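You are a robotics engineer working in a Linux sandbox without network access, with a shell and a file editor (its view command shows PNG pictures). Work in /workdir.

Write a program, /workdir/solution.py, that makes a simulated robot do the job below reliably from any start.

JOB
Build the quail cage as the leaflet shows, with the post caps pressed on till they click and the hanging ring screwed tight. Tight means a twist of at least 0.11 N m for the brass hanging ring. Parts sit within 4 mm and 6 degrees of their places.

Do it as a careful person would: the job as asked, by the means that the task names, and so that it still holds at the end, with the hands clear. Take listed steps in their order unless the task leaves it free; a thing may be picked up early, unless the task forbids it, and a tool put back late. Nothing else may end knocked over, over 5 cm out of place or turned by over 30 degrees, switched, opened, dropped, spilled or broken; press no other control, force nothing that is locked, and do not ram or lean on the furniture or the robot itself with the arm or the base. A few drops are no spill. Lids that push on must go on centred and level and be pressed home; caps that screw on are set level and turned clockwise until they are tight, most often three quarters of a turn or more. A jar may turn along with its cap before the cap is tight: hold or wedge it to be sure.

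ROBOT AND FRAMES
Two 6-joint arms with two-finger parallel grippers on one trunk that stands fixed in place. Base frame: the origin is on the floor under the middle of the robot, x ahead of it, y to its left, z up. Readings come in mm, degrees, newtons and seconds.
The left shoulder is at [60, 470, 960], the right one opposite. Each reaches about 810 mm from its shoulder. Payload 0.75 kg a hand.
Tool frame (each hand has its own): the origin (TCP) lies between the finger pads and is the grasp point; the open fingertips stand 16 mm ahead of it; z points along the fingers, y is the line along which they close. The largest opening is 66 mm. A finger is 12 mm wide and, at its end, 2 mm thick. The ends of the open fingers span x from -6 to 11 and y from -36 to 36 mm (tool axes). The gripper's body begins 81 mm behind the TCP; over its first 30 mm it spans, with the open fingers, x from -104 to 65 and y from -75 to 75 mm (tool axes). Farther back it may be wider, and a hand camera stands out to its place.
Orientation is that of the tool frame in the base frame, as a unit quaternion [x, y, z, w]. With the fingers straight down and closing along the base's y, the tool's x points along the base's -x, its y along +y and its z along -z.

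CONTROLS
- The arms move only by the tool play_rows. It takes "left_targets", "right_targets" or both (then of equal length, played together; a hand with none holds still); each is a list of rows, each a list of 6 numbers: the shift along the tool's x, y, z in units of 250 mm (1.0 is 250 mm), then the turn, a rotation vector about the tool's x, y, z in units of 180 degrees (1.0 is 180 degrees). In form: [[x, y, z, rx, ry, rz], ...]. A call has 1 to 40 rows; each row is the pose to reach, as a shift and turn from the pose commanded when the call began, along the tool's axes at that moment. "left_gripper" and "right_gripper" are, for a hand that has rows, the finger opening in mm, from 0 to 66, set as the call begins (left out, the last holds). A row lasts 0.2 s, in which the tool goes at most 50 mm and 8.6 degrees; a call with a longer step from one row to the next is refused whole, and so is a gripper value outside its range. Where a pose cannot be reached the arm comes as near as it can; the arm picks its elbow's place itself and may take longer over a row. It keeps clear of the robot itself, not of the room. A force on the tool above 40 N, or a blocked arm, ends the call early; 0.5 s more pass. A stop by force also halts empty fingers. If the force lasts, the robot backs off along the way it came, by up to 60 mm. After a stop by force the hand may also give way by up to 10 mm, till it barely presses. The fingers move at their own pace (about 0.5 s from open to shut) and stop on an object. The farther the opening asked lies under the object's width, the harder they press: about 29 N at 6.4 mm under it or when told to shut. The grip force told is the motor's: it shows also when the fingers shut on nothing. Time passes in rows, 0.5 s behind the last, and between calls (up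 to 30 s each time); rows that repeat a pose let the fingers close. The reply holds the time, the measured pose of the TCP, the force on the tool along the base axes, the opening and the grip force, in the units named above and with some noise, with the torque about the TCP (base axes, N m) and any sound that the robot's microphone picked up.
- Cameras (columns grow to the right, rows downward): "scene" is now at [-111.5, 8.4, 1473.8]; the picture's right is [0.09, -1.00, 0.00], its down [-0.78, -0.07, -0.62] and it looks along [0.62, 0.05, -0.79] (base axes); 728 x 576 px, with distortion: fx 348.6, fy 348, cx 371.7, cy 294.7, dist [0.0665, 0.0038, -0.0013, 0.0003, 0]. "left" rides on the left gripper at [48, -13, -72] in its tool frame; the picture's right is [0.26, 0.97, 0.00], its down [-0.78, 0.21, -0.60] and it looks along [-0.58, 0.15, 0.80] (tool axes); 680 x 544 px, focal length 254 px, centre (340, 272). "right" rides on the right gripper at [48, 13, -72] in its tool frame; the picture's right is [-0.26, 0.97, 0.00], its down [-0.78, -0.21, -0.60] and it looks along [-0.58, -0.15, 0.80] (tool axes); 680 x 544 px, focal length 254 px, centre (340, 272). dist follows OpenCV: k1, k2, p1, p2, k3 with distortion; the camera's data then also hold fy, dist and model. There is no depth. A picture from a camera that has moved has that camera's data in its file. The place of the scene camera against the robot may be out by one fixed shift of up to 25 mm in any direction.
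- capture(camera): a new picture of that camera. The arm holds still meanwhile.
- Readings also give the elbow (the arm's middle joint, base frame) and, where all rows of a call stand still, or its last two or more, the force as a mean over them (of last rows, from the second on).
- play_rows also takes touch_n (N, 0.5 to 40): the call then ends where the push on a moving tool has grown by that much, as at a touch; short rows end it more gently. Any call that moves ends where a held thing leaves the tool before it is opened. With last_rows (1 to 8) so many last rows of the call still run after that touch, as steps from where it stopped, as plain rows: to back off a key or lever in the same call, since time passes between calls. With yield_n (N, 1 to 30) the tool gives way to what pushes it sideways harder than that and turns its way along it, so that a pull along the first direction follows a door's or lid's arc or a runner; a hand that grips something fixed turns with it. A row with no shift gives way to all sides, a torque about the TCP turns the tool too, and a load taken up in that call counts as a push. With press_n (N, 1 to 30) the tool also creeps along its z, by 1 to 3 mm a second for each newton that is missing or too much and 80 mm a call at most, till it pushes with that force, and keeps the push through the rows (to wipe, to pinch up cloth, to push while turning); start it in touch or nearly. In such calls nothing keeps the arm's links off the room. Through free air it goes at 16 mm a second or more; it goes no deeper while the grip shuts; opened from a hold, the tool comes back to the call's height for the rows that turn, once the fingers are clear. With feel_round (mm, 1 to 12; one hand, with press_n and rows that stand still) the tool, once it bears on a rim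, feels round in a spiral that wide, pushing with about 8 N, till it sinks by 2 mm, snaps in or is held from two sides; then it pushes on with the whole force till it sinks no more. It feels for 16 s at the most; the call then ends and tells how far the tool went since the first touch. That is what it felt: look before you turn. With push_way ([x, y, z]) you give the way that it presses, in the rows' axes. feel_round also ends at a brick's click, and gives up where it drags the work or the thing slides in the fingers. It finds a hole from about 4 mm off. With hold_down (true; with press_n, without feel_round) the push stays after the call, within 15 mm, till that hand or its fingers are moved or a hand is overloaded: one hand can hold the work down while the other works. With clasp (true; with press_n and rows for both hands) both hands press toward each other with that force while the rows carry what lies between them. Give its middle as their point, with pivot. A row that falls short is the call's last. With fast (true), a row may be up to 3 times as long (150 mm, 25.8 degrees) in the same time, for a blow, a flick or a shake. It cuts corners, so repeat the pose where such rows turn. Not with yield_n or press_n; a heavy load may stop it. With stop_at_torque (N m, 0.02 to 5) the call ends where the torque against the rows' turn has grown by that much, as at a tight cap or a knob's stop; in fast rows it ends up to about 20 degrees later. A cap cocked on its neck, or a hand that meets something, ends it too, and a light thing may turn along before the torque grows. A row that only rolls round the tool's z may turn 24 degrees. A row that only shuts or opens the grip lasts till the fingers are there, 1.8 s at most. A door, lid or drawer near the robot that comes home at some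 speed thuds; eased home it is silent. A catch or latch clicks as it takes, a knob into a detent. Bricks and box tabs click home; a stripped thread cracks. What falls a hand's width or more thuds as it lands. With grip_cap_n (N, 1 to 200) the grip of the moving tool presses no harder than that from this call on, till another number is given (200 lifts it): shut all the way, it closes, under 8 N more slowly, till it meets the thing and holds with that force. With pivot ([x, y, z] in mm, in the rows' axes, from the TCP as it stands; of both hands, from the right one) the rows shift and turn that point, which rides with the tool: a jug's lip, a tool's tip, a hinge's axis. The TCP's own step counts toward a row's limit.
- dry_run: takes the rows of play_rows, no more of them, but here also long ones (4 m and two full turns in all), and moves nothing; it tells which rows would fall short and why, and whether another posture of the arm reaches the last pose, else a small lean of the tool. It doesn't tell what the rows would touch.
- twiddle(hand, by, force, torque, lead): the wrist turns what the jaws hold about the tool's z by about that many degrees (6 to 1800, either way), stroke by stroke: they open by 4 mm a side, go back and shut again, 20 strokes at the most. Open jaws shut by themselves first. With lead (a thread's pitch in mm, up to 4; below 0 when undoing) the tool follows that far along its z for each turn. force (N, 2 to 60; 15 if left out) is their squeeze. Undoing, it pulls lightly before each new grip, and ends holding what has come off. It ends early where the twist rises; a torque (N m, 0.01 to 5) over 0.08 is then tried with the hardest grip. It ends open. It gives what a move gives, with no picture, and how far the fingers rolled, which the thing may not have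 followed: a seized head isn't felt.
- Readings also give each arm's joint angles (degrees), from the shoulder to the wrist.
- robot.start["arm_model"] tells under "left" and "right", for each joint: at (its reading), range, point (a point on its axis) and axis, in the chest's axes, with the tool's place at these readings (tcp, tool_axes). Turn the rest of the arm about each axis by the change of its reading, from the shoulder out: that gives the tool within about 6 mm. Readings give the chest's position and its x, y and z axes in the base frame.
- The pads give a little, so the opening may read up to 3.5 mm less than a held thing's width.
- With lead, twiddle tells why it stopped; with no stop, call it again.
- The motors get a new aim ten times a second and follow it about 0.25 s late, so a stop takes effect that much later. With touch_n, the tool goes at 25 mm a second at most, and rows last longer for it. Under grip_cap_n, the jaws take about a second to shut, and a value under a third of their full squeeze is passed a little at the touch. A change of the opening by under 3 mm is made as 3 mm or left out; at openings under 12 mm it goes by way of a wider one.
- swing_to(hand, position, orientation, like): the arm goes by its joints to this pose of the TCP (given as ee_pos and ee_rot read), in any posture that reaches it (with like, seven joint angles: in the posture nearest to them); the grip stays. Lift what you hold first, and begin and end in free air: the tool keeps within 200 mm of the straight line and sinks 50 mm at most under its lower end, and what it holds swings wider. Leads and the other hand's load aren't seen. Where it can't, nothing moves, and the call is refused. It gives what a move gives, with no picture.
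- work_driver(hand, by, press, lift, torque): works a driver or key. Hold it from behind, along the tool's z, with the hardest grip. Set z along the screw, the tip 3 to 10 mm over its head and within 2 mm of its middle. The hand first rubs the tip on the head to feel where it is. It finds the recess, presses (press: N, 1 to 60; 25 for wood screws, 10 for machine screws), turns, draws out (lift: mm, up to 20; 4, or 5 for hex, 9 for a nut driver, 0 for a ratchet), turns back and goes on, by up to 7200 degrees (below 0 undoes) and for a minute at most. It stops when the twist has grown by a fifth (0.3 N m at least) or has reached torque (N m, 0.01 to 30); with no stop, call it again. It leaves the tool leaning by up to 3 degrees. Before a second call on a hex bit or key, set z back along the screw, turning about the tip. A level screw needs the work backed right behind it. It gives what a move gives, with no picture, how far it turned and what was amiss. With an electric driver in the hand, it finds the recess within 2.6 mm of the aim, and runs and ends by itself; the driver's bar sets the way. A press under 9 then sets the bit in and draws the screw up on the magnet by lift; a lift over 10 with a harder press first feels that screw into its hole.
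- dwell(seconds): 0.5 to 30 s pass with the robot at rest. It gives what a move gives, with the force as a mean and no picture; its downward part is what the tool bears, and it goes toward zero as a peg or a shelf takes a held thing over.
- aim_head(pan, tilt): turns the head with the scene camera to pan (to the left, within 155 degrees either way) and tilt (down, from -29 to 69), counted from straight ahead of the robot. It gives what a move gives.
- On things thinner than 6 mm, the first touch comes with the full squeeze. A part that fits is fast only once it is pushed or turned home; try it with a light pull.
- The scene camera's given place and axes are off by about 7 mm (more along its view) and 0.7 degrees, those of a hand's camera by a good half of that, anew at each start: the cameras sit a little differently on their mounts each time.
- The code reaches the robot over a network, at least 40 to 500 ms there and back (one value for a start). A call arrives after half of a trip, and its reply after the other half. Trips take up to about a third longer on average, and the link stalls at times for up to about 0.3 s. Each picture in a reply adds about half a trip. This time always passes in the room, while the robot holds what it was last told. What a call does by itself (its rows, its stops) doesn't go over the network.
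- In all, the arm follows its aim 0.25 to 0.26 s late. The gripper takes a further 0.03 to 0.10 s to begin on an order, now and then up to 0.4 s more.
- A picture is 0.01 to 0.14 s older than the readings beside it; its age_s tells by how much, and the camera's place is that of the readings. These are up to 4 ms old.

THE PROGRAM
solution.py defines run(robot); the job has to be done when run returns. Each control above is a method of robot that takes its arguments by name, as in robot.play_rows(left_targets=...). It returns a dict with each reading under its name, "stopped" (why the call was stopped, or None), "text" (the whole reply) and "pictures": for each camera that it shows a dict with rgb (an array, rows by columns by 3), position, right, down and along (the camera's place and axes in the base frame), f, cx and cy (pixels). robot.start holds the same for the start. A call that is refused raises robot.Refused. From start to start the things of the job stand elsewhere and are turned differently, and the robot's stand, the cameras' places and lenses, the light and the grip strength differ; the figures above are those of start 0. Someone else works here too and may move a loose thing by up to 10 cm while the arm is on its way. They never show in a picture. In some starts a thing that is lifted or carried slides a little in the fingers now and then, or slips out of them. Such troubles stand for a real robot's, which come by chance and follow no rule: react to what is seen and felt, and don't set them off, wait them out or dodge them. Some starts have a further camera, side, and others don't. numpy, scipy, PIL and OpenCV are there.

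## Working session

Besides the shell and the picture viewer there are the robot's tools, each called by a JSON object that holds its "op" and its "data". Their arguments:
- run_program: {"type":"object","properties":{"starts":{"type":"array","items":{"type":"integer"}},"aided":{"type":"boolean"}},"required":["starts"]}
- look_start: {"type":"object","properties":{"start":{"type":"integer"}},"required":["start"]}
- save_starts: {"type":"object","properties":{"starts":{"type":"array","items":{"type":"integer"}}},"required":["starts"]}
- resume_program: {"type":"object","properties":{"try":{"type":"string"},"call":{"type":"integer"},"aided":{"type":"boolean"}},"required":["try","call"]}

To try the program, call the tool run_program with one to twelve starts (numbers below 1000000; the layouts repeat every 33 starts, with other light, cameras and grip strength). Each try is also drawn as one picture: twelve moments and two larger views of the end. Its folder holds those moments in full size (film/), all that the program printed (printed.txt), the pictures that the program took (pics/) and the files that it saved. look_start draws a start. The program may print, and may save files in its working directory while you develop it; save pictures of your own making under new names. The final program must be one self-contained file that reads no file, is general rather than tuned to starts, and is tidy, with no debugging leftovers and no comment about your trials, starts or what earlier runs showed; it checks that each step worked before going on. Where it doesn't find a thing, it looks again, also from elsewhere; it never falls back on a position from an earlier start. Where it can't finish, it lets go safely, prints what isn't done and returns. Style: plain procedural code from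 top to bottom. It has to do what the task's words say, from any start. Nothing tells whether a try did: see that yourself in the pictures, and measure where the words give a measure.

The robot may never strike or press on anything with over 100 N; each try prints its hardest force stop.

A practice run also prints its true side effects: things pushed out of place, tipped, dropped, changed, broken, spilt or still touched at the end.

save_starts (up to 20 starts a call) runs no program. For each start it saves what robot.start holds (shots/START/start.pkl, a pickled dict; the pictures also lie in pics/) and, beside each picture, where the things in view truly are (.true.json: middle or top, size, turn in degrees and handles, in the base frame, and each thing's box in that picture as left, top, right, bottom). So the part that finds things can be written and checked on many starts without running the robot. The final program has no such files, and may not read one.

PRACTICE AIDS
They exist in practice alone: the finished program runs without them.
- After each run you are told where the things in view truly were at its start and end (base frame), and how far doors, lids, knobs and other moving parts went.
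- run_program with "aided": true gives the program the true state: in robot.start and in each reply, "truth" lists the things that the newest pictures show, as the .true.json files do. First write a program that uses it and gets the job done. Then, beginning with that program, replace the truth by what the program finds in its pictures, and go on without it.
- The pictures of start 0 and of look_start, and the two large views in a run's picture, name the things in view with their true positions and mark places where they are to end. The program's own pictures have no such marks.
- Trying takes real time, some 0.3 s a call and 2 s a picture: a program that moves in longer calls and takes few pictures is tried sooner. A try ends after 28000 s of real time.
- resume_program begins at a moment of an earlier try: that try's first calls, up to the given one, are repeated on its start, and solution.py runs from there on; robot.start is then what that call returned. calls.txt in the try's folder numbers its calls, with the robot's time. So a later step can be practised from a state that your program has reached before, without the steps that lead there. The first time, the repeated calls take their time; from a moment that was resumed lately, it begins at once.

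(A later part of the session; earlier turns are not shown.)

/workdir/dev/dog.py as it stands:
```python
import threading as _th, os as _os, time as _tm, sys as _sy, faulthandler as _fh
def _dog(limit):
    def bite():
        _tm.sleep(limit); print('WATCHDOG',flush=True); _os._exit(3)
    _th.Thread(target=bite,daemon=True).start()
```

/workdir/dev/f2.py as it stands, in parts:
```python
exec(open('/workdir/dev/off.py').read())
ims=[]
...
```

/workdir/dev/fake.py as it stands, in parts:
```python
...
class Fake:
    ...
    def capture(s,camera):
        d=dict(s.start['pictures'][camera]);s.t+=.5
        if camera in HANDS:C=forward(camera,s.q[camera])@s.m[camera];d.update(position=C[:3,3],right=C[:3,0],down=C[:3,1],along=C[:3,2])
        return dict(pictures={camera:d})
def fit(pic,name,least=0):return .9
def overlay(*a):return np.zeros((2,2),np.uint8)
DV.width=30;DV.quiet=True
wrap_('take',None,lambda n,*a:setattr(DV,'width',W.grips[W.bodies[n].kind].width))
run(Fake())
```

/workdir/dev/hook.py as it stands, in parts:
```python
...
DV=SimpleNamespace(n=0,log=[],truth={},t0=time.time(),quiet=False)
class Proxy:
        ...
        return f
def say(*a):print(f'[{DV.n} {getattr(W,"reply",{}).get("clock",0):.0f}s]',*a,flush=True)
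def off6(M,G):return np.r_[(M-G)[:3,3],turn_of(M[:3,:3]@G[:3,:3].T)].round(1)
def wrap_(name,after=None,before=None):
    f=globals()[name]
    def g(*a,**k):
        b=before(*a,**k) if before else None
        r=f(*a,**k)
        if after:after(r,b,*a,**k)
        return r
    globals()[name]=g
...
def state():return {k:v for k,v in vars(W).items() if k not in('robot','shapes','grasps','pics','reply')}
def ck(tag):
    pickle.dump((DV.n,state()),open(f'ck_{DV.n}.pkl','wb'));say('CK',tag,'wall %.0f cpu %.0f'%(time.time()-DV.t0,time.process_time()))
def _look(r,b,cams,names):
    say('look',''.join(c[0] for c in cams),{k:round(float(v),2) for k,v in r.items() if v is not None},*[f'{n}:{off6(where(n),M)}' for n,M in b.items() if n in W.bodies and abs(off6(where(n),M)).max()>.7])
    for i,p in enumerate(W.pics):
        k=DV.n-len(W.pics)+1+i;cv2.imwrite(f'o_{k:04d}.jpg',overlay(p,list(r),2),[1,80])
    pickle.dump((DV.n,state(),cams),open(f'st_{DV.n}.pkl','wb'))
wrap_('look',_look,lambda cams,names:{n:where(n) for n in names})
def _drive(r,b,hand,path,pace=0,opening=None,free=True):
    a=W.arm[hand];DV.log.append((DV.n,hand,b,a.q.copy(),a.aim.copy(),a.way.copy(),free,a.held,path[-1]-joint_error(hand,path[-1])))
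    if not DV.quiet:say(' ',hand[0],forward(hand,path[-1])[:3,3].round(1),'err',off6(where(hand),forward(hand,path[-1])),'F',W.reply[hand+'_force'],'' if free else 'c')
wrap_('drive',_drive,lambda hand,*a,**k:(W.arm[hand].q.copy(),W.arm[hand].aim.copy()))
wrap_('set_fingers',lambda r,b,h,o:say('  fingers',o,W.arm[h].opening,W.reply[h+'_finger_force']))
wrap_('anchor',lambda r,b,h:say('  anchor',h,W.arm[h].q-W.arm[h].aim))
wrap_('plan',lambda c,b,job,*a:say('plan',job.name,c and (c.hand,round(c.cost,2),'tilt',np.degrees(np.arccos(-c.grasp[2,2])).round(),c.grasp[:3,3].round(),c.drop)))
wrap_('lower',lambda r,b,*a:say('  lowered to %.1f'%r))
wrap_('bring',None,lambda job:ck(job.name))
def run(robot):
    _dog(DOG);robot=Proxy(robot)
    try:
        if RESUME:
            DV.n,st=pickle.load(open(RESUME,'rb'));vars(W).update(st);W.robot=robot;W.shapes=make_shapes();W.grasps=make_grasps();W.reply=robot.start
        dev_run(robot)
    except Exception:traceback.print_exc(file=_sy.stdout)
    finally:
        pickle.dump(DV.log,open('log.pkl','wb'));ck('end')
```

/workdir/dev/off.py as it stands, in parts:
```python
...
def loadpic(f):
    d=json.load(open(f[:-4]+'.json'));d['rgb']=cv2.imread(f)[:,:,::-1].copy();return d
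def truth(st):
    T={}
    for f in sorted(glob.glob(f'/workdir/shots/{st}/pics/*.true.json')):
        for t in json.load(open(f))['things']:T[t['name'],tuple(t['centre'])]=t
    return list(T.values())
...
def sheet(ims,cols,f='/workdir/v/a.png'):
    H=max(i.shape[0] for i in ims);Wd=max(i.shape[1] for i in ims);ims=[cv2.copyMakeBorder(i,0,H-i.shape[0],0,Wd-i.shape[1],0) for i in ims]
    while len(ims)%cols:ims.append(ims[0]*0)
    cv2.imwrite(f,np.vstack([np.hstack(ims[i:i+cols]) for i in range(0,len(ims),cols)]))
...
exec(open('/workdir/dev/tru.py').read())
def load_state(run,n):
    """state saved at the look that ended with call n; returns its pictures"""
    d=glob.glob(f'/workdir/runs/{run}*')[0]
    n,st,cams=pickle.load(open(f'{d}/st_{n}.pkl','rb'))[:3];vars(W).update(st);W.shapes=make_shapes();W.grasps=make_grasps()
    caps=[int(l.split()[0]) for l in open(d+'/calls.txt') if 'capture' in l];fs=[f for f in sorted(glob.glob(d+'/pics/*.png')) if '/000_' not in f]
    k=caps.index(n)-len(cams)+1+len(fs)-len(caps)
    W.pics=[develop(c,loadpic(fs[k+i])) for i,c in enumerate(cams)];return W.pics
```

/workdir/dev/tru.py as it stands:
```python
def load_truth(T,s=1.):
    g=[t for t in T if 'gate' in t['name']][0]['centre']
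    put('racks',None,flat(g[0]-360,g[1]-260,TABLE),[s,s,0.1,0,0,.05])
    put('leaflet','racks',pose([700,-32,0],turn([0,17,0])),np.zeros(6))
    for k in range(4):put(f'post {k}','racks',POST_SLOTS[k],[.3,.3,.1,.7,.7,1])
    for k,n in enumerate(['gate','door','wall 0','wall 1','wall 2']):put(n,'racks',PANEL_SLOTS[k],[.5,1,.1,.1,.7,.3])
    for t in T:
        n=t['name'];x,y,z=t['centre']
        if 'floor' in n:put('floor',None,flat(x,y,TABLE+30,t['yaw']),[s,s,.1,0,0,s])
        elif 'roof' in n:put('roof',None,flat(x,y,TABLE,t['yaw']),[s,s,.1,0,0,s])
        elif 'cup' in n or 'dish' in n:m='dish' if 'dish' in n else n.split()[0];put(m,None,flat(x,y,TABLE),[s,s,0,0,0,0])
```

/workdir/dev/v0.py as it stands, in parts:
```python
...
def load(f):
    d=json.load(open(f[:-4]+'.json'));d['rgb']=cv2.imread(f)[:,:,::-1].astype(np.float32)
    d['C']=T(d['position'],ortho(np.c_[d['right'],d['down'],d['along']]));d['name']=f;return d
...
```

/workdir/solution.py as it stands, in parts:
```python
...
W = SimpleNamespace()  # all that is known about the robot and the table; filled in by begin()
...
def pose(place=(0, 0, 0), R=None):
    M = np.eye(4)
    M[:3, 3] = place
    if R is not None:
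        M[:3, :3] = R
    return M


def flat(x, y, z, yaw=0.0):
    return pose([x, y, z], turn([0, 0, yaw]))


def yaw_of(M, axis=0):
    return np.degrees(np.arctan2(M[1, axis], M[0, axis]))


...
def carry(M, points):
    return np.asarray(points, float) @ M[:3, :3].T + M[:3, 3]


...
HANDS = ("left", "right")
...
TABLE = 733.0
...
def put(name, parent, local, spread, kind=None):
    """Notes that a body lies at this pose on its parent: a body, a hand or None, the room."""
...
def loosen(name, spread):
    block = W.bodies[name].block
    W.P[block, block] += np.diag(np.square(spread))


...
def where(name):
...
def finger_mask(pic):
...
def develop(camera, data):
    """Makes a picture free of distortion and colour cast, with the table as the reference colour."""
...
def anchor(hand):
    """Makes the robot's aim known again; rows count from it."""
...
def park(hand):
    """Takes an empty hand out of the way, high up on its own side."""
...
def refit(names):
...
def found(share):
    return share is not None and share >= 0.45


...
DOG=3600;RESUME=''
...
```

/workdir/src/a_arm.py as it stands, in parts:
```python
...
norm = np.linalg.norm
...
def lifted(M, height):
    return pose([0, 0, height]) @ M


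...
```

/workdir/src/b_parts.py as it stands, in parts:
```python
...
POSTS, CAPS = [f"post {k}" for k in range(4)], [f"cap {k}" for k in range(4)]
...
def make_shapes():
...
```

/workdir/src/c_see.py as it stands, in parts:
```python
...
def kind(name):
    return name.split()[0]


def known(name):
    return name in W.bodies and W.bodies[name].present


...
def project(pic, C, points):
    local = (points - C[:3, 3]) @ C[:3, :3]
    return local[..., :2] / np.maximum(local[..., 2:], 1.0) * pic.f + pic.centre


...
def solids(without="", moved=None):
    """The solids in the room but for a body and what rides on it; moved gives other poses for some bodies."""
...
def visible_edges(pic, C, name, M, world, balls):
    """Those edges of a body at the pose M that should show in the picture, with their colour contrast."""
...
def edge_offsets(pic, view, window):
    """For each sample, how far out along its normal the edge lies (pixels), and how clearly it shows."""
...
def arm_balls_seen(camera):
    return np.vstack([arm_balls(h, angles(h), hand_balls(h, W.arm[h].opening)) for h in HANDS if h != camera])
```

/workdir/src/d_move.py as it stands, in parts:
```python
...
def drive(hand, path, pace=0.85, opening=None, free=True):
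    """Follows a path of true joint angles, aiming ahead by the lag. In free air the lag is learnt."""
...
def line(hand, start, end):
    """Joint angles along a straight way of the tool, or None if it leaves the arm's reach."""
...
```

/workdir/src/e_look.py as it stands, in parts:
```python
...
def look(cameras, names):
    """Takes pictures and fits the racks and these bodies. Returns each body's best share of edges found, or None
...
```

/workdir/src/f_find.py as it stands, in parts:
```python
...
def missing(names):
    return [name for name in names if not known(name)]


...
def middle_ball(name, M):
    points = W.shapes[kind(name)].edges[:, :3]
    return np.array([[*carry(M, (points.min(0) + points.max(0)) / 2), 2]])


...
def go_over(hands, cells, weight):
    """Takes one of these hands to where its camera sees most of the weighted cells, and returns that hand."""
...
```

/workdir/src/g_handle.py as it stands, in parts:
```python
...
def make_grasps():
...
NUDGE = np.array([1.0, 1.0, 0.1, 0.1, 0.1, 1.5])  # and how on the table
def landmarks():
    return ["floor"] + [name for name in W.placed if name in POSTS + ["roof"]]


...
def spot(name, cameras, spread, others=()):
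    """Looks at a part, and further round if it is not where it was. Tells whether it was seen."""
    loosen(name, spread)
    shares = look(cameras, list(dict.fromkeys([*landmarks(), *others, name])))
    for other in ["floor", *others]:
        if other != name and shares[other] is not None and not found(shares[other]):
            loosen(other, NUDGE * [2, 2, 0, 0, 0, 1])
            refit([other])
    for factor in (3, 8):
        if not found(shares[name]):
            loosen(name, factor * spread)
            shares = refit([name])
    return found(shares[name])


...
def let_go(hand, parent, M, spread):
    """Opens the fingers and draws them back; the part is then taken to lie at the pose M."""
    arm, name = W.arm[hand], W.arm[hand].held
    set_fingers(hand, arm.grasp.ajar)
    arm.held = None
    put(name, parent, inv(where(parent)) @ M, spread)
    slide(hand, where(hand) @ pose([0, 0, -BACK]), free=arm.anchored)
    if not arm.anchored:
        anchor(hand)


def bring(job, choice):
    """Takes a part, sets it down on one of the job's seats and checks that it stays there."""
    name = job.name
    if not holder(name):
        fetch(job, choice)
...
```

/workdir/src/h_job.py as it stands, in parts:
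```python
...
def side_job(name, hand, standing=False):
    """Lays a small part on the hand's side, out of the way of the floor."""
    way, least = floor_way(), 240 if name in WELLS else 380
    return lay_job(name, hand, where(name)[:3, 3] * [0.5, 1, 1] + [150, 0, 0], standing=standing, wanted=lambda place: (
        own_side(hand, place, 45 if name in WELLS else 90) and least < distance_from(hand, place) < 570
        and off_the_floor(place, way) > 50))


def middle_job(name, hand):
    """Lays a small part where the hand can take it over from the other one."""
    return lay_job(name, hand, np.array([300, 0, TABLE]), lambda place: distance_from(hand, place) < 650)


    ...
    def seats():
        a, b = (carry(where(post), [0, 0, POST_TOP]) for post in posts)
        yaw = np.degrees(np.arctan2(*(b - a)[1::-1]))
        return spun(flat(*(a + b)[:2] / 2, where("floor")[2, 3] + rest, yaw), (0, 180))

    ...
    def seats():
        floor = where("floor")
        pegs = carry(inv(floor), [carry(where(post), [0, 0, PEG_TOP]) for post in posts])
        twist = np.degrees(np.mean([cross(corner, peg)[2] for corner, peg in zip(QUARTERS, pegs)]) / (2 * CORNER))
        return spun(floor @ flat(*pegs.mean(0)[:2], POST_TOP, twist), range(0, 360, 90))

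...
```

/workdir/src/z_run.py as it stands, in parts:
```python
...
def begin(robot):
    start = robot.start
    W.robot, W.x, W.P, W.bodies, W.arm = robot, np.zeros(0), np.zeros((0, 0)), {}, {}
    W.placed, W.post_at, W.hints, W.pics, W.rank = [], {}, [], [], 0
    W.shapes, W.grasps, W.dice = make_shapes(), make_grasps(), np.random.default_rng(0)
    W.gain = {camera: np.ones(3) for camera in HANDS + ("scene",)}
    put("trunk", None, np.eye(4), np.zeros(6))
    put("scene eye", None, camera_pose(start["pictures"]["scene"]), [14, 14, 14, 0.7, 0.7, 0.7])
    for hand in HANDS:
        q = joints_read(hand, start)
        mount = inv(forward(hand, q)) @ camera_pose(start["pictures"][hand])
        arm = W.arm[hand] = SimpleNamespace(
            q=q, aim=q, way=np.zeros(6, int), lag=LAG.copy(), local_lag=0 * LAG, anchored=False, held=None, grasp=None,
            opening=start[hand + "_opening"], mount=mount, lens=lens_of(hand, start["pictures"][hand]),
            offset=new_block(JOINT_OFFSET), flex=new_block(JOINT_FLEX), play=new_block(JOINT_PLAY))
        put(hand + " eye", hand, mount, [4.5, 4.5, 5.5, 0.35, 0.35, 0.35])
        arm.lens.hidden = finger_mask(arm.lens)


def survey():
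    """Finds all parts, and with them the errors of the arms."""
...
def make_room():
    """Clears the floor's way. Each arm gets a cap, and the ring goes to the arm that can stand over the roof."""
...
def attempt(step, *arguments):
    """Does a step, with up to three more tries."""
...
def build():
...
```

```bash
cd /workdir; python3 - <<'E'
def sub(f,a,b,n=1):
    s=open(f).read();assert a in s,(f,a);open(f,'w').write(s.replace(a,b) if n==0 else s.replace(a,b,n))
f='src/z_run.py'
sub(f,'''        anchor(hand)
        park(hand)
        if not W.arm[hand].lens.slopes:
            pic = develop(hand, capture(hand))
            fit(pic, hand)
            W.arm[hand].lens.hidden = finger_mask(pic)
''','''        anchor(hand)
        park(hand)
''')
sub(f,'''        arm.lens.hidden = finger_mask(arm.lens)
''','''    for hand in HANDS:
        fit(develop(hand, start["pictures"][hand]), hand)
        W.arm[hand].lens.hidden = finger_mask(W.arm[hand].lens)
''')
sub(f,'arm = W.arm[hand] = SimpleNamespace(','W.arm[hand] = SimpleNamespace(')
f='src/g_handle.py'
sub(f,'''    return ["floor"] + [name for name in W.placed if name in POSTS + ["roof"]]''','''    return [name for name in ["floor", *W.placed] if known(name) and name in POSTS + ["floor", "roof"]]''')
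sub(f,'''    for other in ["floor", *others]:
        if other != name and shares[other] is not None and not found(shares[other]):
            loosen(other, NUDGE * [2, 2, 0, 0, 0, 1])
            refit([other])
''','''    if others and not any(found(shares[other]) for other in others):
        loosen("floor", NUDGE * [3, 3, 0, 0, 0, 1])
        shares = refit(list(shares))
''')
s=open('dev/hook.py').read()
a=s.index('def _look');b=s.index('def _drive')
s=s[:a]+'''def _look(r,b,cams,names):
    say('look',''.join(c[0] for c in cams),' '.join(f"{k.replace(' ','')}={v*100:.0f}" for k,v in r.items() if v is not None),*[f'{n}:{off6(where(n),M)}' for n,M in b[0].items() if abs(off6(where(n),M)).max()>1.5 and len(names)<12])
    for i,p in enumerate(W.pics):
        k=DV.n-len(W.pics)+1+i;cv2.imwrite(f'o_{k:04d}.jpg',overlay(p,list(r),2),[1,75])
    open(f'st_{DV.n}.pkl','wb').write(pickle.dumps((DV.n,pickle.loads(b[1]),cams,names)))
wrap_('look',_look,lambda cams,names:({n:where(n) for n in names},pickle.dumps(state())))
def _disc(r,b,pic,names):
    new=[n for n in b if known(n)]
    if b:say('  discover',pic.camera,*[f'{n}{where(n)[:3,3].round()}' for n in new],'scans',*DV.scans)
    DV.scans=[]
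DV.scans=[]
wrap_('discover',_disc,lambda pic,names:missing(names))
wrap_('scan',lambda r,b,pic,n,s:r[0] and DV.scans.append(f'{n[:3]}{r[0]*100:.0f}'))
'''+s[b:]
s=s.replace("""np.degrees(np.arccos(-c.grasp[2,2])).round(),c.grasp[:3,3].round(),c.drop)""","""int(np.degrees(np.arccos(-c.grasp.pose[2,2]))+.5),'w',c.grasp.width,c.grasp.point,'drop',c.drop)""").replace("round(c.cost,2)","float(round(c.cost,2))")
s=s.replace("wrap_('bring',None,lambda job:ck(job.name))","wrap_('attempt',None,lambda f,*a:ck(f.__name__+' '+' '.join(str(getattr(x,'name',x)) for x in a)))")
s=s.replace("        dev_run(robot)\n","        dev_run(robot)\n        say('FINISHED')\n")
open('dev/hook.py','w').write(s)
s=open('dev/fake.py').read()
s=s[:s.index('def fit(pic')]+'''def fit(pic,name,least=0):return .9
def search(*a):return np.zeros(len(W.x))
def overlay(*a):return np.zeros((2,2),np.uint8)
DV.width=30;DV.quiet=True
wrap_('take',None,lambda n,h,g:setattr(DV,'width',g.width))
wrap_('pinch_floor',lambda r,b,w:(setattr(DV,'width',r[1].width),say('pinch',r[0],len(w),r[1].point)))
F=Fake()
if len(sys.argv)>2:
    RESUME=sys.argv[2];s=pickle.load(open(RESUME,'rb'))[1]
    for h in HANDS:a=s['arm'][h];F.q[h]=a.q;F.c[h]=a.aim;F.o[h]=a.opening;F.m[h]=a.mount
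else:
    def hunt(names,hints=(),first=()):
        if first:
            load_truth(F.start['truth']);go_over(HANDS,carry(where('racks'),[[500,0,0.]]),np.ones(1))
            for k,n in enumerate(CAPS+['ring']):put(n,None,flat(300+k*9,-100-70*k if k<4 else 600,TABLE,70*k)@LYING[kind(n)],np.zeros(6))
run(F)
'''
open('dev/fake.py','w').write(s)
E
cat > dev/t2.py <<'E'
def dev_run(robot):
    STOP=os.environ.get('STOP','@STOP@');DV.quiet=@QUIET@
    if not RESUME:
        begin(robot);survey()
        for h in HANDS:say(h,W.x[W.arm[h].offset],W.x[W.arm[h].flex],W.x[W.bodies[h+' eye'].block])
        say('racks',where('racks')[:2,3],'floor',where('floor')[:2,3],round(yaw_of(where('floor'))),'site',W.site[:2,3],round(yaw_of(W.site)))
    if STOP=='survey':return
    if 'floor' not in W.placed:
        make_room();attempt(draw_floor);W.placed.append('floor')
    if STOP=='floor':return
    build()
E
cat > build.sh <<'E'
#!/bin/bash
# build.sh            -> final file;  [STOP=..] [QUIET=0] build.sh main.py [checkpoint] -> development build
cd /workdir
if [ -z "$1" ]; then cat src/*.py | sed -e :a -e '/^\n*$/{$d;N;ba' -e '}' > solution.py
else (cat src/*.py dev/dog.py dev/tru.py dev/hook.py; echo "DOG=${DOG:-4500};RESUME='${2:+/workdir/$2}'"; sed "s/@STOP@/$STOP/;s/@QUIET@/${QUIET:-0}/" $1) > solution.py; fi
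python3 -m py_compile solution.py
E
./build.sh dev/t2.py; sed -i 's/DV.quiet=0/DV.quiet=1/' solution.py; time timeout 550 python3 dev/fake.py 0 | grep -v -E "look|fingers|lowered" | cut -c1-170 | tail -50; rm -f /tmp/*.pkl /tmp/o_*.jpg; python3 -c "
import pickle,numpy as np
P=np.array([[pickle.load(open(f'shots/{s}/start.pkl','rb'))[h+'_ee_pos'] for h in('left','right')] for s in range(33)]);print(P.min(0),P.max(0))"
```

```text
[6 10s] left [0. 0. 0. 0. 0. 0.] [0. 0. 0. 0. 0. 0.] [0. 0. 0. 0. 0. 0.]
[6 10s] right [0. 0. 0. 0. 0. 0.] [0. 0. 0. 0. 0. 0.] [0. 0. 0. 0. 0. 0.]
[6 10s] racks [ 0. 90.] floor [541.  92.] -9 site [338.  90.] 0
[6 10s] CK clear_away dish None wall 1 cpu 1
[6 10s] plan dish ('left', 0.63, 'tilt', 0, 'w', 56.0, array([ 0.,  0., 24.]), 'drop', 0)
[24 38s] CK clear_away blue None wall 2 cpu 3
[24 38s] CK clear_away yellow None wall 2 cpu 3
[24 38s] plan yellow ('left', 0.13, 'tilt', 0, 'w', 42.0, array([ 0.,  0., 24.]), 'drop', 0)
[42 67s] CK clear_away cap 1 None wall 3 cpu 4
[42 67s] CK clear_away cap 2 None wall 3 cpu 4
[42 67s] CK clear_away ring left wall 3 cpu 4
[42 67s] CK clear_away cap 0 left wall 3 cpu 4
[42 67s] plan cap 0 ('left', 3.54, 'tilt', 90, 'w', 31.5, array([ 0. ,  0. , 15.5]), 'drop', 0)
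[62 106s] CK clear_away cap 3 right wall 4 cpu 4
[62 106s] CK draw_floor  wall 4 cpu 4
[62 106s] pinch left 13 [-19.53  -6.15  -9.  ]
[79 135s] CK place dish wall 5 cpu 5
[79 135s] plan dish ('left', 1.15, 'tilt', 0, 'w', 56.0, array([ 0.,  0., 24.]), 'drop', 0)
[108 181s] CK place blue wall 6 cpu 7
[108 181s] plan blue ('left', 1.0, 'tilt', 0, 'w', 42.0, array([ 0.,  0., 24.]), 'drop', 0)
[136 224s] CK place yellow wall 8 cpu 8
[136 224s] plan yellow ('left', 0.65, 'tilt', 0, 'w', 42.0, array([ 0.,  0., 24.]), 'drop', 0)
[166 275s] CK place_post  wall 10 cpu 10
[166 275s] plan post 0 ('left', 0.22, 'tilt', 40, 'w', 22, array([  0.,   0., 118.]), 'drop', 0)
[194 316s] CK place_post  wall 10 cpu 11
[194 316s] plan post 1 ('right', 0.24, 'tilt', 40, 'w', 22, array([  0.,   0., 118.]), 'drop', 0)
[223 358s] CK place_post  wall 11 cpu 12
[223 358s] plan post 2 ('right', 0.22, 'tilt', 30, 'w', 22, array([  0.,   0., 118.]), 'drop', 0)
[250 394s] CK place_post  wall 12 cpu 13
[250 394s] plan post 3 ('right', 0.23, 'tilt', 40, 'w', 22, array([  0.,   0., 118.]), 'drop', 0)
[278 435s] CK place_wall left wall 13 cpu 14
[278 435s] plan wall 2 ('left', 0.29, 'tilt', 0, 'w', 6, array([  0.,   0., 133.]), 'drop', 0)
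[278 435s] plan wall 2 ('left', 0.25, 'tilt', 0, 'w', 6, array([  0.,   0., 133.]), 'drop', 0)
[278 435s] plan wall 2 ('left', 0.48, 'tilt', 20, 'w', 6, array([  0.,   0., 133.]), 'drop', 0)
[278 435s] plan wall 0 ('left', 0.22, 'tilt', 0, 'w', 6, array([  0.,   0., 133.]), 'drop', 0)
[312 488s] CK place_wall back wall 14 cpu 15
[312 488s] plan wall 2 ('left', 0.25, 'tilt', 0, 'w', 6, array([  0.,   0., 133.]), 'drop', 0)
[312 488s] plan wall 2 ('left', 0.48, 'tilt', 20, 'w', 6, array([  0.,   0., 133.]), 'drop', 0)
[312 488s] plan wall 2 ('left', 0.25, 'tilt', 0, 'w', 6, array([  0.,   0., 133.]), 'drop', 0)
Trying again: the left arm finds no clear way
[350 553s] CK place_wall right wall 15 cpu 16
[350 553s] plan wall 1 ('left', 0.48, 'tilt', 20, 'w', 6, array([  0.,   0., 133.]), 'drop', 0)
[384 610s] CK place gate wall 16 cpu 16
[384 610s] plan gate ('left', 2.6, 'tilt', 20, 'w', 6, array([32.,  0., 40.]), 'drop', 16)
[417 663s] CK place door wall 17 cpu 18
[417 663s] plan door ('left', 0.48, 'tilt', 20, 'w', 6, array([ 0.,  0., 86.]), 'drop', 0)
[450 718s] CK place roof wall 18 cpu 18
[450 718s] plan roof ('right', 0.78, 'tilt', 30, 'w', 25, array([ 0.,  0., 62.]), 'drop', 0)
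[480 763s] FINISHED
[480 763s] CK end wall 19 cpu 19
[[ 271.6  102.4  986.4]
 [ 271.7 -667.5  939.7]] [[ 464.6  420.3 1086.1]
 [ 396.7   -1.5 1083.8]]
real	0m19.162s
user	0m19.183s
sys	0m0.176s
```

```bash
cd /workdir; python3 - <<'E'
def sub(f,a,b,n=1):
    s=open(f).read();assert a in s,(f,a);open(f,'w').write(s.replace(a,b) if n==0 else s.replace(a,b,n))
sub('src/z_run.py','''        anchor(hand)
        park(hand)
''','''        anchor(hand)
        rise = line(hand, where(hand), lifted(where(hand), 1040 - where(hand)[2, 3]))
        if rise and where(hand)[2, 3] < 1020:
            drive(hand, rise)
        park(hand)
''')
sub('dev/hook.py','''def say(*a):print(f'[{DV.n} {getattr(W,"reply",{}).get("clock",0):.0f}s]',*a,flush=True)''','''_print=print
def say(*a):
    with open('log.txt','a') as f:_print(f'[{DV.n} {getattr(W,"reply",{}).get("clock",0):.0f}s]',*a,file=f)
def print(*a,**k):say('PRINT',*a);_print(f'[{DV.n}]',*a,flush=True)''')
sub('dev/hook.py','except Exception:traceback.print_exc(file=_sy.stdout)','except Exception as e:say(traceback.format_exc());print("END",repr(e))')
sub('dev/hook.py',"say('FINISHED')","print('FINISHED')")
E
./build.sh dev/t2.py
```

```text
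(no output)
```

{"op": "run_program", "data": {"starts": [0,2,6,19,10,27]}}

```text
start 0: the program ran to its end; ended at 125 s after 50 calls; force stops 0; side effects: none; picture: runs/009_start0/film.png
truly, at the start (base frame, mm): cage floor middle [541.0, 92.0, 748.0], turned -9.0 degrees; yellow seed cup middle [363.0, 134.0, 749.0], turned 20.0 degrees; blue grit cup middle [298.0, 376.0, 749.0], turned -2.0 degrees; white sand dish middle [373.0, 209.0, 749.0], turned 86.0 degrees; grooved corner post middle [395.0, -90.0, 828.0], turned -90.0 degrees; grooved corner post middle [460.0, -90.0, 828.0], turned -90.0 degrees; grooved corner post middle [525.0, -90.0, 828.0], turned -90.0 degrees; grooved corner post middle [590.0, -90.0, 828.0], turned -90.0 degrees; red feeding gate middle [360.0, 350.0, 762.0], turned -90.0 degrees; teal cage door middle [420.0, 350.0, 785.0], turned -90.0 degrees; barred wall panel middle [480.0, 350.0, 808.0], turned -90.0 degrees; barred wall panel middle [540.0, 350.0, 808.0], turned -90.0 degrees; barred wall panel middle [600.0, 350.0, 808.0], turned -90.0 degrees; domed cage roof middle [563.0, -320.0, 775.0], turned -174.0 degrees; brass post cap middle [351.0, -208.0, 744.0], turned -170.0 degrees; brass post cap middle [282.0, -237.0, 744.0], turned -149.0 degrees
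truly, at the end (base frame, mm): cage floor middle [541.0, 92.0, 748.0], turned -9.0 degrees; yellow seed cup middle [363.0, 134.0, 749.0], turned 20.0 degrees; blue grit cup middle [298.0, 376.0, 749.0], turned -2.0 degrees; white sand dish middle [373.0, 209.0, 749.0], turned 86.0 degrees; grooved corner post middle [395.0, -90.0, 828.0], turned -90.0 degrees; grooved corner post middle [460.0, -90.0, 828.0], turned -90.0 degrees; grooved corner post middle [525.0, -90.0, 828.0], turned -90.0 degrees; grooved corner post middle [590.0, -90.0, 828.0], turned -90.0 degrees; red feeding gate middle [360.0, 350.0, 762.0], turned -90.0 degrees; teal cage door middle [420.0, 350.0, 785.0], turned -90.0 degrees; barred wall panel middle [480.0, 350.0, 808.0], turned -90.0 degrees; barred wall panel middle [540.0, 350.0, 808.0], turned -90.0 degrees; barred wall panel middle [600.0, 350.0, 808.0], turned -90.0 degrees; domed cage roof middle [563.0, -320.0, 775.0], turned -174.0 degrees; brass post cap middle [351.0, -208.0, 744.0], turned -170.0 degrees; brass post cap middle [648.0, -105.0, 744.0], turned -107.0 degrees
[50] END Trouble('not found: blue')

start 2: the program ran to its end; ended at 95 s after 45 calls; force stops 0; side effects: none; picture: runs/009_start2/film.png
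truly, at the start (base frame, mm): cage floor middle [562.0, 17.0, 748.0], turned 88.0 degrees; yellow seed cup middle [388.0, 94.0, 749.0], turned -115.0 degrees; blue grit cup middle [307.0, -64.0, 749.0], turned -83.0 degrees; white sand dish middle [377.0, 7.0, 749.0], turned 174.0 degrees; grooved corner post middle [395.0, -190.0, 828.0], turned -90.0 degrees; grooved corner post middle [460.0, -190.0, 828.0], turned -90.0 degrees; grooved corner post middle [525.0, -190.0, 828.0], turned -90.0 degrees; grooved corner post middle [590.0, -190.0, 828.0], turned -90.0 degrees; red feeding gate middle [360.0, 250.0, 762.0], turned -90.0 degrees; teal cage door middle [420.0, 250.0, 785.0], turned -90.0 degrees; barred wall panel middle [480.0, 250.0, 808.0], turned -90.0 degrees; barred wall panel middle [540.0, 250.0, 808.0], turned -90.0 degrees; barred wall panel middle [600.0, 250.0, 808.0], turned -90.0 degrees; domed cage roof middle [519.0, -356.0, 775.0], turned 171.0 degrees; brass post cap middle [496.0, -126.0, 744.0], turned -37.0 degrees; brass post cap middle [347.0, -126.0, 744.0], turned 32.0 degrees
truly, at the end (base frame, mm): cage floor middle [562.0, 17.0, 748.0], turned 88.0 degrees; yellow seed cup middle [388.0, 94.0, 749.0], turned -115.0 degrees; blue grit cup middle [307.0, -64.0, 749.0], turned -83.0 degrees; white sand dish middle [377.0, 7.0, 749.0], turned 174.0 degrees; grooved corner post middle [395.0, -190.0, 828.0], turned -90.0 degrees; grooved corner post middle [460.0, -190.0, 828.0], turned -90.0 degrees; grooved corner post middle [525.0, -190.0, 828.0], turned -90.0 degrees; grooved corner post middle [590.0, -190.0, 828.0], turned -90.0 degrees; red feeding gate middle [360.0, 250.0, 762.0], turned -90.0 degrees; teal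 cage door middle [420.0, 250.0, 785.0], turned -90.0 degrees; barred wall panel middle [480.0, 250.0, 808.0], turned -90.0 degrees; barred wall panel middle [540.0, 250.0, 808.0], turned -90.0 degrees; barred wall panel middle [600.0, 250.0, 808.0], turned -90.0 degrees; domed cage roof middle [519.0, -356.0, 775.0], turned 171.0 degrees; brass post cap middle [347.0, -126.0, 744.0], turned 32.0 degrees; brass post cap middle [300.0, -476.0, 744.0], turned 48.0 degrees
[45] END Trouble('not found: blue')

start 6: the program ran to its end; ended at 101 s after 46 calls; force stops 0; side effects: none; picture: runs/009_start6/film.png
truly, at the start (base frame, mm): cage floor middle [555.0, 104.0, 748.0], turned -42.0 degrees; yellow seed cup middle [293.0, -192.0, 749.0], turned 74.0 degrees; blue grit cup middle [349.0, 186.0, 749.0], turned -172.0 degrees; white sand dish middle [360.0, 62.0, 749.0], turned -178.0 degrees; grooved corner post middle [395.0, -90.0, 828.0], turned -90.0 degrees; grooved corner post middle [460.0, -90.0, 828.0], turned -90.0 degrees; grooved corner post middle [525.0, -90.0, 828.0], turned -90.0 degrees; grooved corner post middle [590.0, -90.0, 828.0], turned -90.0 degrees; red feeding gate middle [360.0, 350.0, 762.0], turned -90.0 degrees; teal cage door middle [420.0, 350.0, 785.0], turned -90.0 degrees; barred wall panel middle [480.0, 350.0, 808.0], turned -90.0 degrees; barred wall panel middle [540.0, 350.0, 808.0], turned -90.0 degrees; barred wall panel middle [600.0, 350.0, 808.0], turned -90.0 degrees; domed cage roof middle [447.0, -352.0, 775.0], turned -171.0 degrees; brass post cap middle [636.0, -244.0, 744.0], turned -45.0 degrees; brass post cap middle [295.0, -107.0, 744.0], turned 78.0 degrees
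truly, at the end (base frame, mm): cage floor middle [555.0, 104.0, 748.0], turned -42.0 degrees; yellow seed cup middle [293.0, -192.0, 749.0], turned 74.0 degrees; blue grit cup middle [349.0, 186.0, 749.0], turned -172.0 degrees; white sand dish middle [360.0, 62.0, 749.0], turned -178.0 degrees; grooved corner post middle [395.0, -90.0, 828.0], turned -90.0 degrees; grooved corner post middle [460.0, -90.0, 828.0], turned -90.0 degrees; grooved corner post middle [525.0, -90.0, 828.0], turned -90.0 degrees; grooved corner post middle [590.0, -90.0, 828.0], turned -90.0 degrees; red feeding gate middle [360.0, 350.0, 762.0], turned -90.0 degrees; teal cage door middle [420.0, 350.0, 785.0], turned -90.0 degrees; barred wall panel middle [480.0, 350.0, 808.0], turned -90.0 degrees; barred wall panel middle [540.0, 350.0, 808.0], turned -90.0 degrees; barred wall panel middle [600.0, 350.0, 808.0], turned -90.0 degrees; domed cage roof middle [447.0, -352.0, 775.0], turned -171.0 degrees; brass post cap middle [636.0, -244.0, 744.0], turned -45.0 degrees; brass post cap middle [295.0, -107.0, 744.0], turned 78.0 degrees
[46] END Trouble('not found: blue')

start 19: the program ran to its end; ended at 51 s after 20 calls; force stops 0; side effects: none; picture: runs/009_start19/film.png
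truly, at the start (base frame, mm): cage floor middle [535.0, 48.0, 748.0], turned 36.0 degrees; yellow seed cup middle [309.0, 115.0, 749.0], turned -117.0 degrees; blue grit cup middle [280.0, 193.0, 749.0], turned -27.0 degrees; white sand dish middle [295.0, -44.0, 749.0], turned -38.0 degrees; grooved corner post middle [395.0, -140.0, 828.0], turned -90.0 degrees; grooved corner post middle [460.0, -140.0, 828.0], turned -90.0 degrees; grooved corner post middle [525.0, -140.0, 828.0], turned -90.0 degrees; grooved corner post middle [590.0, -140.0, 828.0], turned -90.0 degrees; red feeding gate middle [360.0, 300.0, 762.0], turned -90.0 degrees; teal cage door middle [420.0, 300.0, 785.0], turned -90.0 degrees; barred wall panel middle [480.0, 300.0, 808.0], turned -90.0 degrees; barred wall panel middle [540.0, 300.0, 808.0], turned -90.0 degrees; barred wall panel middle [600.0, 300.0, 808.0], turned -90.0 degrees; domed cage roof middle [575.0, -378.0, 775.0], turned 93.0 degrees; brass post cap middle [408.0, -269.0, 744.0], turned 9.0 degrees; brass post cap middle [277.0, -254.0, 744.0], turned 47.0 degrees
truly, at the end (base frame, mm): cage floor middle [535.0, 48.0, 748.0], turned 36.0 degrees; yellow seed cup middle [309.0, 115.0, 749.0], turned -117.0 degrees; blue grit cup middle [280.0, 193.0, 749.0], turned -27.0 degrees; white sand dish middle [295.0, -44.0, 749.0], turned -38.0 degrees; grooved corner post middle [395.0, -140.0, 828.0], turned -90.0 degrees; grooved corner post middle [460.0, -140.0, 828.0], turned -90.0 degrees; grooved corner post middle [525.0, -140.0, 828.0], turned -90.0 degrees; grooved corner post middle [590.0, -140.0, 828.0], turned -90.0 degrees; red feeding gate middle [360.0, 300.0, 762.0], turned -90.0 degrees;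 barred wall panel middle [480.0, 300.0, 808.0], turned -90.0 degrees; barred wall panel middle [540.0, 300.0, 808.0], turned -90.0 degrees; barred wall panel middle [600.0, 300.0, 808.0], turned -90.0 degrees; domed cage roof middle [575.0, -378.0, 775.0], turned 93.0 degrees; brass post cap middle [408.0, -269.0, 744.0], turned 9.0 degrees; brass post cap middle [277.0, -254.0, 744.0], turned 47.0 degrees; brass post cap middle [412.0, -343.0, 744.0], turned -33.0 degrees
[20] Trying again: no grasp brings the dish to its place
[20] Trying again: no grasp brings the dish to its place
[20] Trying again: no grasp brings the dish to its place
[20] END Trouble('no grasp brings the dish to its place')

start 10: the program ran to its end; ended at 42 s after 19 calls; force stops 0; side effects: none; picture: runs/009_start10/film.png
truly, at the start (base frame, mm): cage floor middle [598.0, 154.0, 748.0], turned -21.0 degrees; yellow seed cup middle [371.0, 215.0, 749.0], turned 89.0 degrees; blue grit cup middle [369.0, 25.0, 749.0], turned 157.0 degrees; white sand dish middle [307.0, 119.0, 749.0], turned -29.0 degrees; grooved corner post middle [445.0, -40.0, 828.0], turned -90.0 degrees; grooved corner post middle [510.0, -40.0, 828.0], turned -90.0 degrees; grooved corner post middle [575.0, -40.0, 828.0], turned -90.0 degrees; grooved corner post middle [640.0, -40.0, 828.0], turned -90.0 degrees; red feeding gate middle [410.0, 400.0, 762.0], turned -90.0 degrees; teal cage door middle [470.0, 400.0, 785.0], turned -90.0 degrees; barred wall panel middle [530.0, 400.0, 808.0], turned -90.0 degrees; barred wall panel middle [590.0, 400.0, 808.0], turned -90.0 degrees; barred wall panel middle [650.0, 400.0, 808.0], turned -90.0 degrees; domed cage roof middle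 [714.0, -214.0, 775.0], turned -50.0 degrees; brass post cap middle [402.0, -117.0, 744.0], turned -69.0 degrees; brass post cap middle [456.0, -203.0, 744.0], turned -82.0 degrees
truly, at the end (base frame, mm): cage floor middle [598.0, 154.0, 748.0], turned -21.0 degrees; yellow seed cup middle [371.0, 215.0, 749.0], turned 89.0 degrees; blue grit cup middle [369.0, 25.0, 749.0], turned 157.0 degrees; white sand dish middle [307.0, 119.0, 749.0], turned -29.0 degrees; grooved corner post middle [445.0, -40.0, 828.0], turned -90.0 degrees; grooved corner post middle [510.0, -40.0, 828.0], turned -90.0 degrees; grooved corner post middle [575.0, -40.0, 828.0], turned -90.0 degrees; grooved corner post middle [640.0, -40.0, 828.0], turned -90.0 degrees; red feeding gate middle [410.0, 400.0, 762.0], turned -90.0 degrees; teal cage door middle [470.0, 400.0, 785.0], turned -90.0 degrees; barred wall panel middle [530.0, 400.0, 808.0], turned -90.0 degrees; barred wall panel middle [590.0, 400.0, 808.0], turned -90.0 degrees; barred wall panel middle [650.0, 400.0, 808.0], turned -90.0 degrees; domed cage roof middle [714.0, -214.0, 775.0], turned -50.0 degrees; brass post cap middle [402.0, -117.0, 744.0], turned -69.0 degrees; brass post cap middle [456.0, -203.0, 744.0], turned -82.0 degrees
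[19] Trying again: no grasp brings the dish to its place
[19] Trying again: no grasp brings the dish to its place
[19] Trying again: no grasp brings the dish to its place
[19] END Trouble('no grasp brings the dish to its place')

start 27: the program ran to its end; ended at 52 s after 21 calls; force stops 0; side effects: none; picture: runs/009_start27/film.png
truly, at the start (base frame, mm): cage floor middle [553.0, 92.0, 748.0], turned 34.0 degrees; yellow seed cup middle [344.0, -149.0, 749.0], turned 26.0 degrees; blue grit cup middle [278.0, 373.0, 749.0], turned 45.0 degrees; white sand dish middle [335.0, 164.0, 749.0], turned -159.0 degrees; grooved corner post middle [395.0, -90.0, 828.0], turned -90.0 degrees; grooved corner post middle [460.0, -90.0, 828.0], turned -90.0 degrees; grooved corner post middle [525.0, -90.0, 828.0], turned -90.0 degrees; grooved corner post middle [590.0, -90.0, 828.0], turned -90.0 degrees; red feeding gate middle [360.0, 350.0, 762.0], turned -90.0 degrees; teal cage door middle [420.0, 350.0, 785.0], turned -90.0 degrees; barred wall panel middle [480.0, 350.0, 808.0], turned -90.0 degrees; barred wall panel middle [540.0, 350.0, 808.0], turned -90.0 degrees; barred wall panel middle [600.0, 350.0, 808.0], turned -90.0 degrees; domed cage roof middle [564.0, -254.0, 775.0], turned 2.0 degrees; brass post cap middle [340.0, -462.0, 744.0], turned -68.0 degrees; brass post cap middle [313.0, -344.0, 744.0], turned -23.0 degrees
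truly, at the end (base frame, mm): cage floor middle [553.0, 92.0, 748.0], turned 34.0 degrees; yellow seed cup middle [344.0, -149.0, 749.0], turned 26.0 degrees; blue grit cup middle [278.0, 373.0, 749.0], turned 45.0 degrees; white sand dish middle [335.0, 164.0, 749.0], turned -159.0 degrees; grooved corner post middle [395.0, -90.0, 828.0], turned -90.0 degrees; grooved corner post middle [460.0, -90.0, 828.0], turned -90.0 degrees; grooved corner post middle [525.0, -90.0, 828.0], turned -90.0 degrees; grooved corner post middle [590.0, -90.0, 828.0], turned -90.0 degrees; red feeding gate middle [360.0, 350.0, 762.0], turned -90.0 degrees; teal cage door middle [420.0, 350.0, 785.0], turned -90.0 degrees; barred wall panel middle [480.0, 350.0, 808.0], turned -90.0 degrees; barred wall panel middle [540.0, 350.0, 808.0], turned -90.0 degrees; barred wall panel middle [600.0, 350.0, 808.0], turned -90.0 degrees; domed cage roof middle [564.0, -254.0, 775.0], turned 2.0 degrees; brass post cap middle [340.0, -462.0, 744.0], turned -68.0 degrees; brass post cap middle [313.0, -344.0, 744.0], turned -23.0 degrees
[21] Trying again: no grasp brings the dish to its place
[21] Trying again: no grasp brings the dish to its place
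[21] Trying again: no grasp brings the dish to its place
[21] END Trouble('no grasp brings the dish to its place')
```

```bash
cd /workdir; for s in 2 19; do grep -v -E "^\[[0-9]+ [0-9]+s\]   [lr] |anchor" runs/009_start$s/log.txt | cut -c1-330 | head -19; done; grep -h -E "\] (left|right) " runs/009_start{19,10,27}/log.txt
```

```text
[5 8s]   discover scene roof[ 523. -353.  733.] scans roo72
[5 8s]   discover scene floor[567.  24. 763.] scans flo81
[7 13s] look l racks=55 floor=77 roof=71 post0=90 post1=29 post2=83 gate=26 floor:[-10.1  -4.3  -0.   -0.    0.   -0.1] roof:[-9.5 -3.  -0.1 -0.1 -0.1 -0.1] post 0:[-11.9  -4.8   0.    0.2   0.1   1.2] post 1:[-11.7  -5.    0.    0.    0.   -0. ] post 2:[-11.8  -5.2   0.    0.3  -0.1  -0. ] post 3:[-11.7  -5.    0.    0.    0.  
[7 13s]   discover left dish[371.  10. 733.] cap 0[ 504. -132.  743.] cap 1[ 354. -115.  743.] cap 2[ 308. -234.  743.] scans dis28 dis83 dis10 dis16 dis15 blu41 yel47 yel22 yel24 yel35 rin28 rin34 rin37 cap39 cap62 cap67 cap68
[9 17s] look r racks=86 roof=63 post0=0 cap2=78
[9 17s]   discover right cap 3[ 309. -461.  743.] scans yel22 rin40 cap53
[11 20s] look l racks=71 floor=64 gate=63 door=50 dish=87 cap0=48 cap1=94 cap2=75
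[11 20s]   discover left yellow[384. 100. 733.] scans blu24 blu26 yel55 yel33 rin26 rin35
[13 25s] look r racks=68 floor=51 roof=80 post0=66 post1=46 post2=54 post3=61 dish=78 cap0=70 cap1=68 cap2=58
[13 25s]   discover right scans blu41
[15 29s] look l racks=52 gate=45 door=44 wall0=62 wall1=53 wall2=74
[15 29s]   discover left scans rin40
[17 33s] look r racks=78 floor=43 roof=65 post3=75
[17 33s]   discover right scans
[20 39s] look r racks=83 floor=27 roof=88 post0=81 post1=60 post2=65 post3=74 gate=52 door=60 wall0=44 dish=69 yellow=46 cap0=100 cap1=70 cap2=64 cap3=47
[20 39s]   discover right ring[285. 286. 749.] scans blu38 blu11 rin57
[22 43s] look l racks=78
[22 43s]   discover left scans
[24 46s] look l racks=43 wall0=78 wall1=75 wall2=64
[5 9s]   discover scene roof[ 582. -369.  733.] scans roo78
[5 9s]   discover scene floor[541.  57. 763.] scans flo91
[8 19s] look l racks=68 floor=83 roof=96 post0=89 post1=100 post2=100 post3=100 floor:[ 0.3 -2.1 -0.   0.1 -0.  -0.2] post 0:[ 0.8 -2.8  0.   0.1  0.3 -0.4] post 1:[ 0.8 -2.4  0.   0.4 -0.3  0.1] post 2:[ 0.9 -2.2  0.   0.5  0.  -0.9] post 3:[ 0.9 -2.2  0.   0.6  0.  -0.8] wall 1:[ 1.  -1.6  0.   0.   0.  -0. ] wall 2:[ 1.  -1.6
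[8 19s]   discover left dish[303. -39. 733.] cap 0[ 431. -260.  743.] cap 1[ 433. -344.  743.] cap 2[ 366. -222.  743.] cap 3[ 296. -236.  743.] scans dis94 dis15 dis17 dis14 dis8 yel29 yel26 yel25 yel31 rin37 rin40 rin39 rin39 cap83 cap82 cap79 cap81
[11 28s] look r racks=71 floor=55 gate=72 door=60 wall0=81 wall1=93 wall2=84 dish=90
[11 28s]   discover right yellow[314. 119. 733.] ring[281. 342. 748.] scans blu36 yel69 yel44 rin32 rin54
[14 39s] look l racks=76 floor=73 roof=75 post0=86 post1=95 gate=43 door=57 wall0=61 wall1=84 wall2=64 dish=74 yellow=61 ring=59 cap0=77 cap1=100 cap2=96 cap3=89
[14 39s]   discover left blue[281. 203. 733.] scans blu40
[16 44s] look r racks=94 roof=67 post0=11 dish=7 cap0=57 cap1=98 cap2=45 cap3=55
[16 44s]   discover right scans
[18 48s] look l racks=86 blue=57 yellow=29 ring=31
[18 48s]   discover left dish[293. -33. 733.] scans dis78
[20 51s] look r racks=88 roof=72 post0=51 post1=27 cap0=50 cap1=100 cap2=78 cap3=64
[20 51s] left [ 1.06  0.17  0.16 -4.39  0.12  1.99] [ 0.   -0.03  0.04  0.02 -0.22  0.  ] [-3.18  2.77 -1.78  0.01  0.34 -0.02]
[20 51s] right [ 0.2  -0.32  0.14  0.67 -2.02  0.49] [ 0.    0.02 -0.    0.17 -0.13  0.  ] [ 5.31  0.99 -2.86  0.4   0.3   0.3 ]
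[20 51s] racks [ 3.07 45.43] floor [537.86  53.25] 37 site [341.07  90.  ] 0
[20 51s] CK clear_away dish None wall 78 cpu 7
[20 51s] plan dish None
[20 51s] plan dish None
[20 51s] left [ 1.06  0.17  0.16 -4.39  0.12  1.99] [ 0.   -0.03  0.04  0.02 -0.22  0.  ] [-3.18  2.77 -1.78  0.01  0.34 -0.02]
[20 51s] right [ 0.2  -0.32  0.14  0.67 -2.02  0.49] [ 0.    0.02 -0.    0.17 -0.13  0.  ] [ 5.31  0.99 -2.86  0.4   0.3   0.3 ]
[19 42s] left [ 1.63  0.09  0.31 -4.57 -0.29 -1.18] [ 0.   -0.02 -0.02  0.16  0.19  0.  ] [-8.34 -0.71 -0.36  0.07  0.34  0.66]
[19 42s] right [ 0.64  0.18 -0.33 -1.78  0.74  2.38] [ 0.    0.06 -0.15  0.08  0.02  0.  ] [-6.57  0.3  10.24 -0.07  0.23  0.5 ]
[21 51s] left [-0.56 -0.17  0.12  0.21 -0.15  1.82] [ 0.   -0.01  0.02 -0.25  0.36  0.  ] [ 6.93 -6.13 -5.36  0.33 -0.03 -0.12]
[21 51s] right [ 0.31 -0.08  0.39 -0.21 -2.69  2.47] [ 0.   -0.02  0.03  0.04  0.06  0.  ] [ 3.8  -6.37  0.81  0.14 -0.12  0.61]
```

```bash
cd /workdir; python3 - <<'E'
s=open('dev/off.py').read()
i=s.index('def load_state')
s=s[:i]+'''def rundir(run):return glob.glob(f'/workdir/runs/{run}')[0] if glob.glob(f'/workdir/runs/{run}') else glob.glob(f'/workdir/runs/{run}*')[0]
def picfiles(d):
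    caps=[int(l.split()[0]) for l in open(d+'/calls.txt') if 'capture' in l];fs=[f for f in sorted(glob.glob(d+'/pics/*.png')) if '/000_' not in f]
    return dict(zip(caps[::-1],fs[::-1]))
def serve(d,n,cams):
    F=picfiles(d);P={c:loadpic(F[n-len(cams)+1+i]) for i,c in enumerate(cams)}
    W.robot=SimpleNamespace(capture=lambda camera:dict(pictures=P))
def load_ck(run,n=None):
    d=rundir(run);n=n or max(int(f.split('_')[-1][:-4]) for f in glob.glob(d+'/ck_*.pkl'))
    vars(W).update(pickle.load(open(f'{d}/ck_{n}.pkl','rb'))[1]);W.shapes=make_shapes();W.grasps=make_grasps();W.pics=[]
def load_state(run,n):
    """state saved before the look that ended with call n; redoes that look and returns its shares"""
    d=rundir(run);n,st,cams,names=pickle.load(open(f'{d}/st_{n}.pkl','rb'));vars(W).update(st);W.shapes=make_shapes();W.grasps=make_grasps()
    serve(d,n,cams);return look(cams,names)
def looks(run):return sorted(int(f.split('_')[-1][:-4]) for f in glob.glob(rundir(run)+'/st_*.pkl'))
def crop(pic,name,R=45,size=300,over=True):
    C=where(pic.eye);m=middle_ball(name,where(name))[0,:3];u0=project(pic,C,m);r=pic.f*R/max((m-C[:3,3])@C[:3,2],30);sc=size/2/r
    im=cv2.warpAffine(np.clip(pic.rgb,0,255).astype(np.uint8)[:,:,::-1].copy(),np.array([[sc,0,size/2-sc*u0[0]],[0,sc,size/2-sc*u0[1]]]),(size,size),flags=cv2.INTER_CUBIC)
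    v=visible_edges(pic,C,name,where(name),solids(),arm_balls_seen(pic.camera))
    if len(v.u) and over:
        o,c=edge_offsets(pic,v,1.)
        for u,ok in zip(v.u,(c>0)&(abs(o)<1)):cv2.circle(im,tuple(((u-u0)*sc+size/2).astype(int).tolist()),1,(0,255,0) if ok else (255,0,255),-1)
    return im
'''
open('dev/off.py','w').write(s)
E
cat > dev/f3.py <<'E'
exec(open('/workdir/dev/off.py').read())
ims=[]
for st in (0,2,6,19,10,27):
    T=truth(st);k=0
    for n in looks(f'009_start{st}')[1:]:
        load_state(f'009_start{st}',n);p=W.pics[0];g=[t for t in T if 'gate' in t['name']][0]['centre'];e=where('racks')[:2,3]-[g[0]-360,g[1]-260]
        b=[t for t in T if 'blue' in t['name']][0]['centre'];put('blue',None,flat(b[0]+e[0],b[1]+e[1],TABLE),[3,3,0,0,0,0]);s=fit(p,'blue',.2)
        if s is not None and k<4 and norm(where(p.eye)[:3,3]-b)<450:ims.append(crop(p,'blue',size=250));k+=1;print(st,n,round(s,2))
sheet(ims,6)
load_ck('009_start19');print(len(side_job('dish','left').seats()),len(side_job('dish','right').seats()),len(middle_job('dish','left').seats()))
E
python3 dev/f3.py | tr '\n' ';'
```

```text
0 13 0.57;0 18 0.63;0 23 0.5;0 30 0.45;2 11 0.38;2 13 0.43;2 20 0.43;2 29 0.35;6 14 0.46;6 19 0.54;6 33 0.51;6 42 0.39;19 11 0.62;19 14 0.61;19 18 0.63;10 9 0.3;10 12 0.57;10 14 0.66;10 19 0.56;27 21 0.72;0 0 0;
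```

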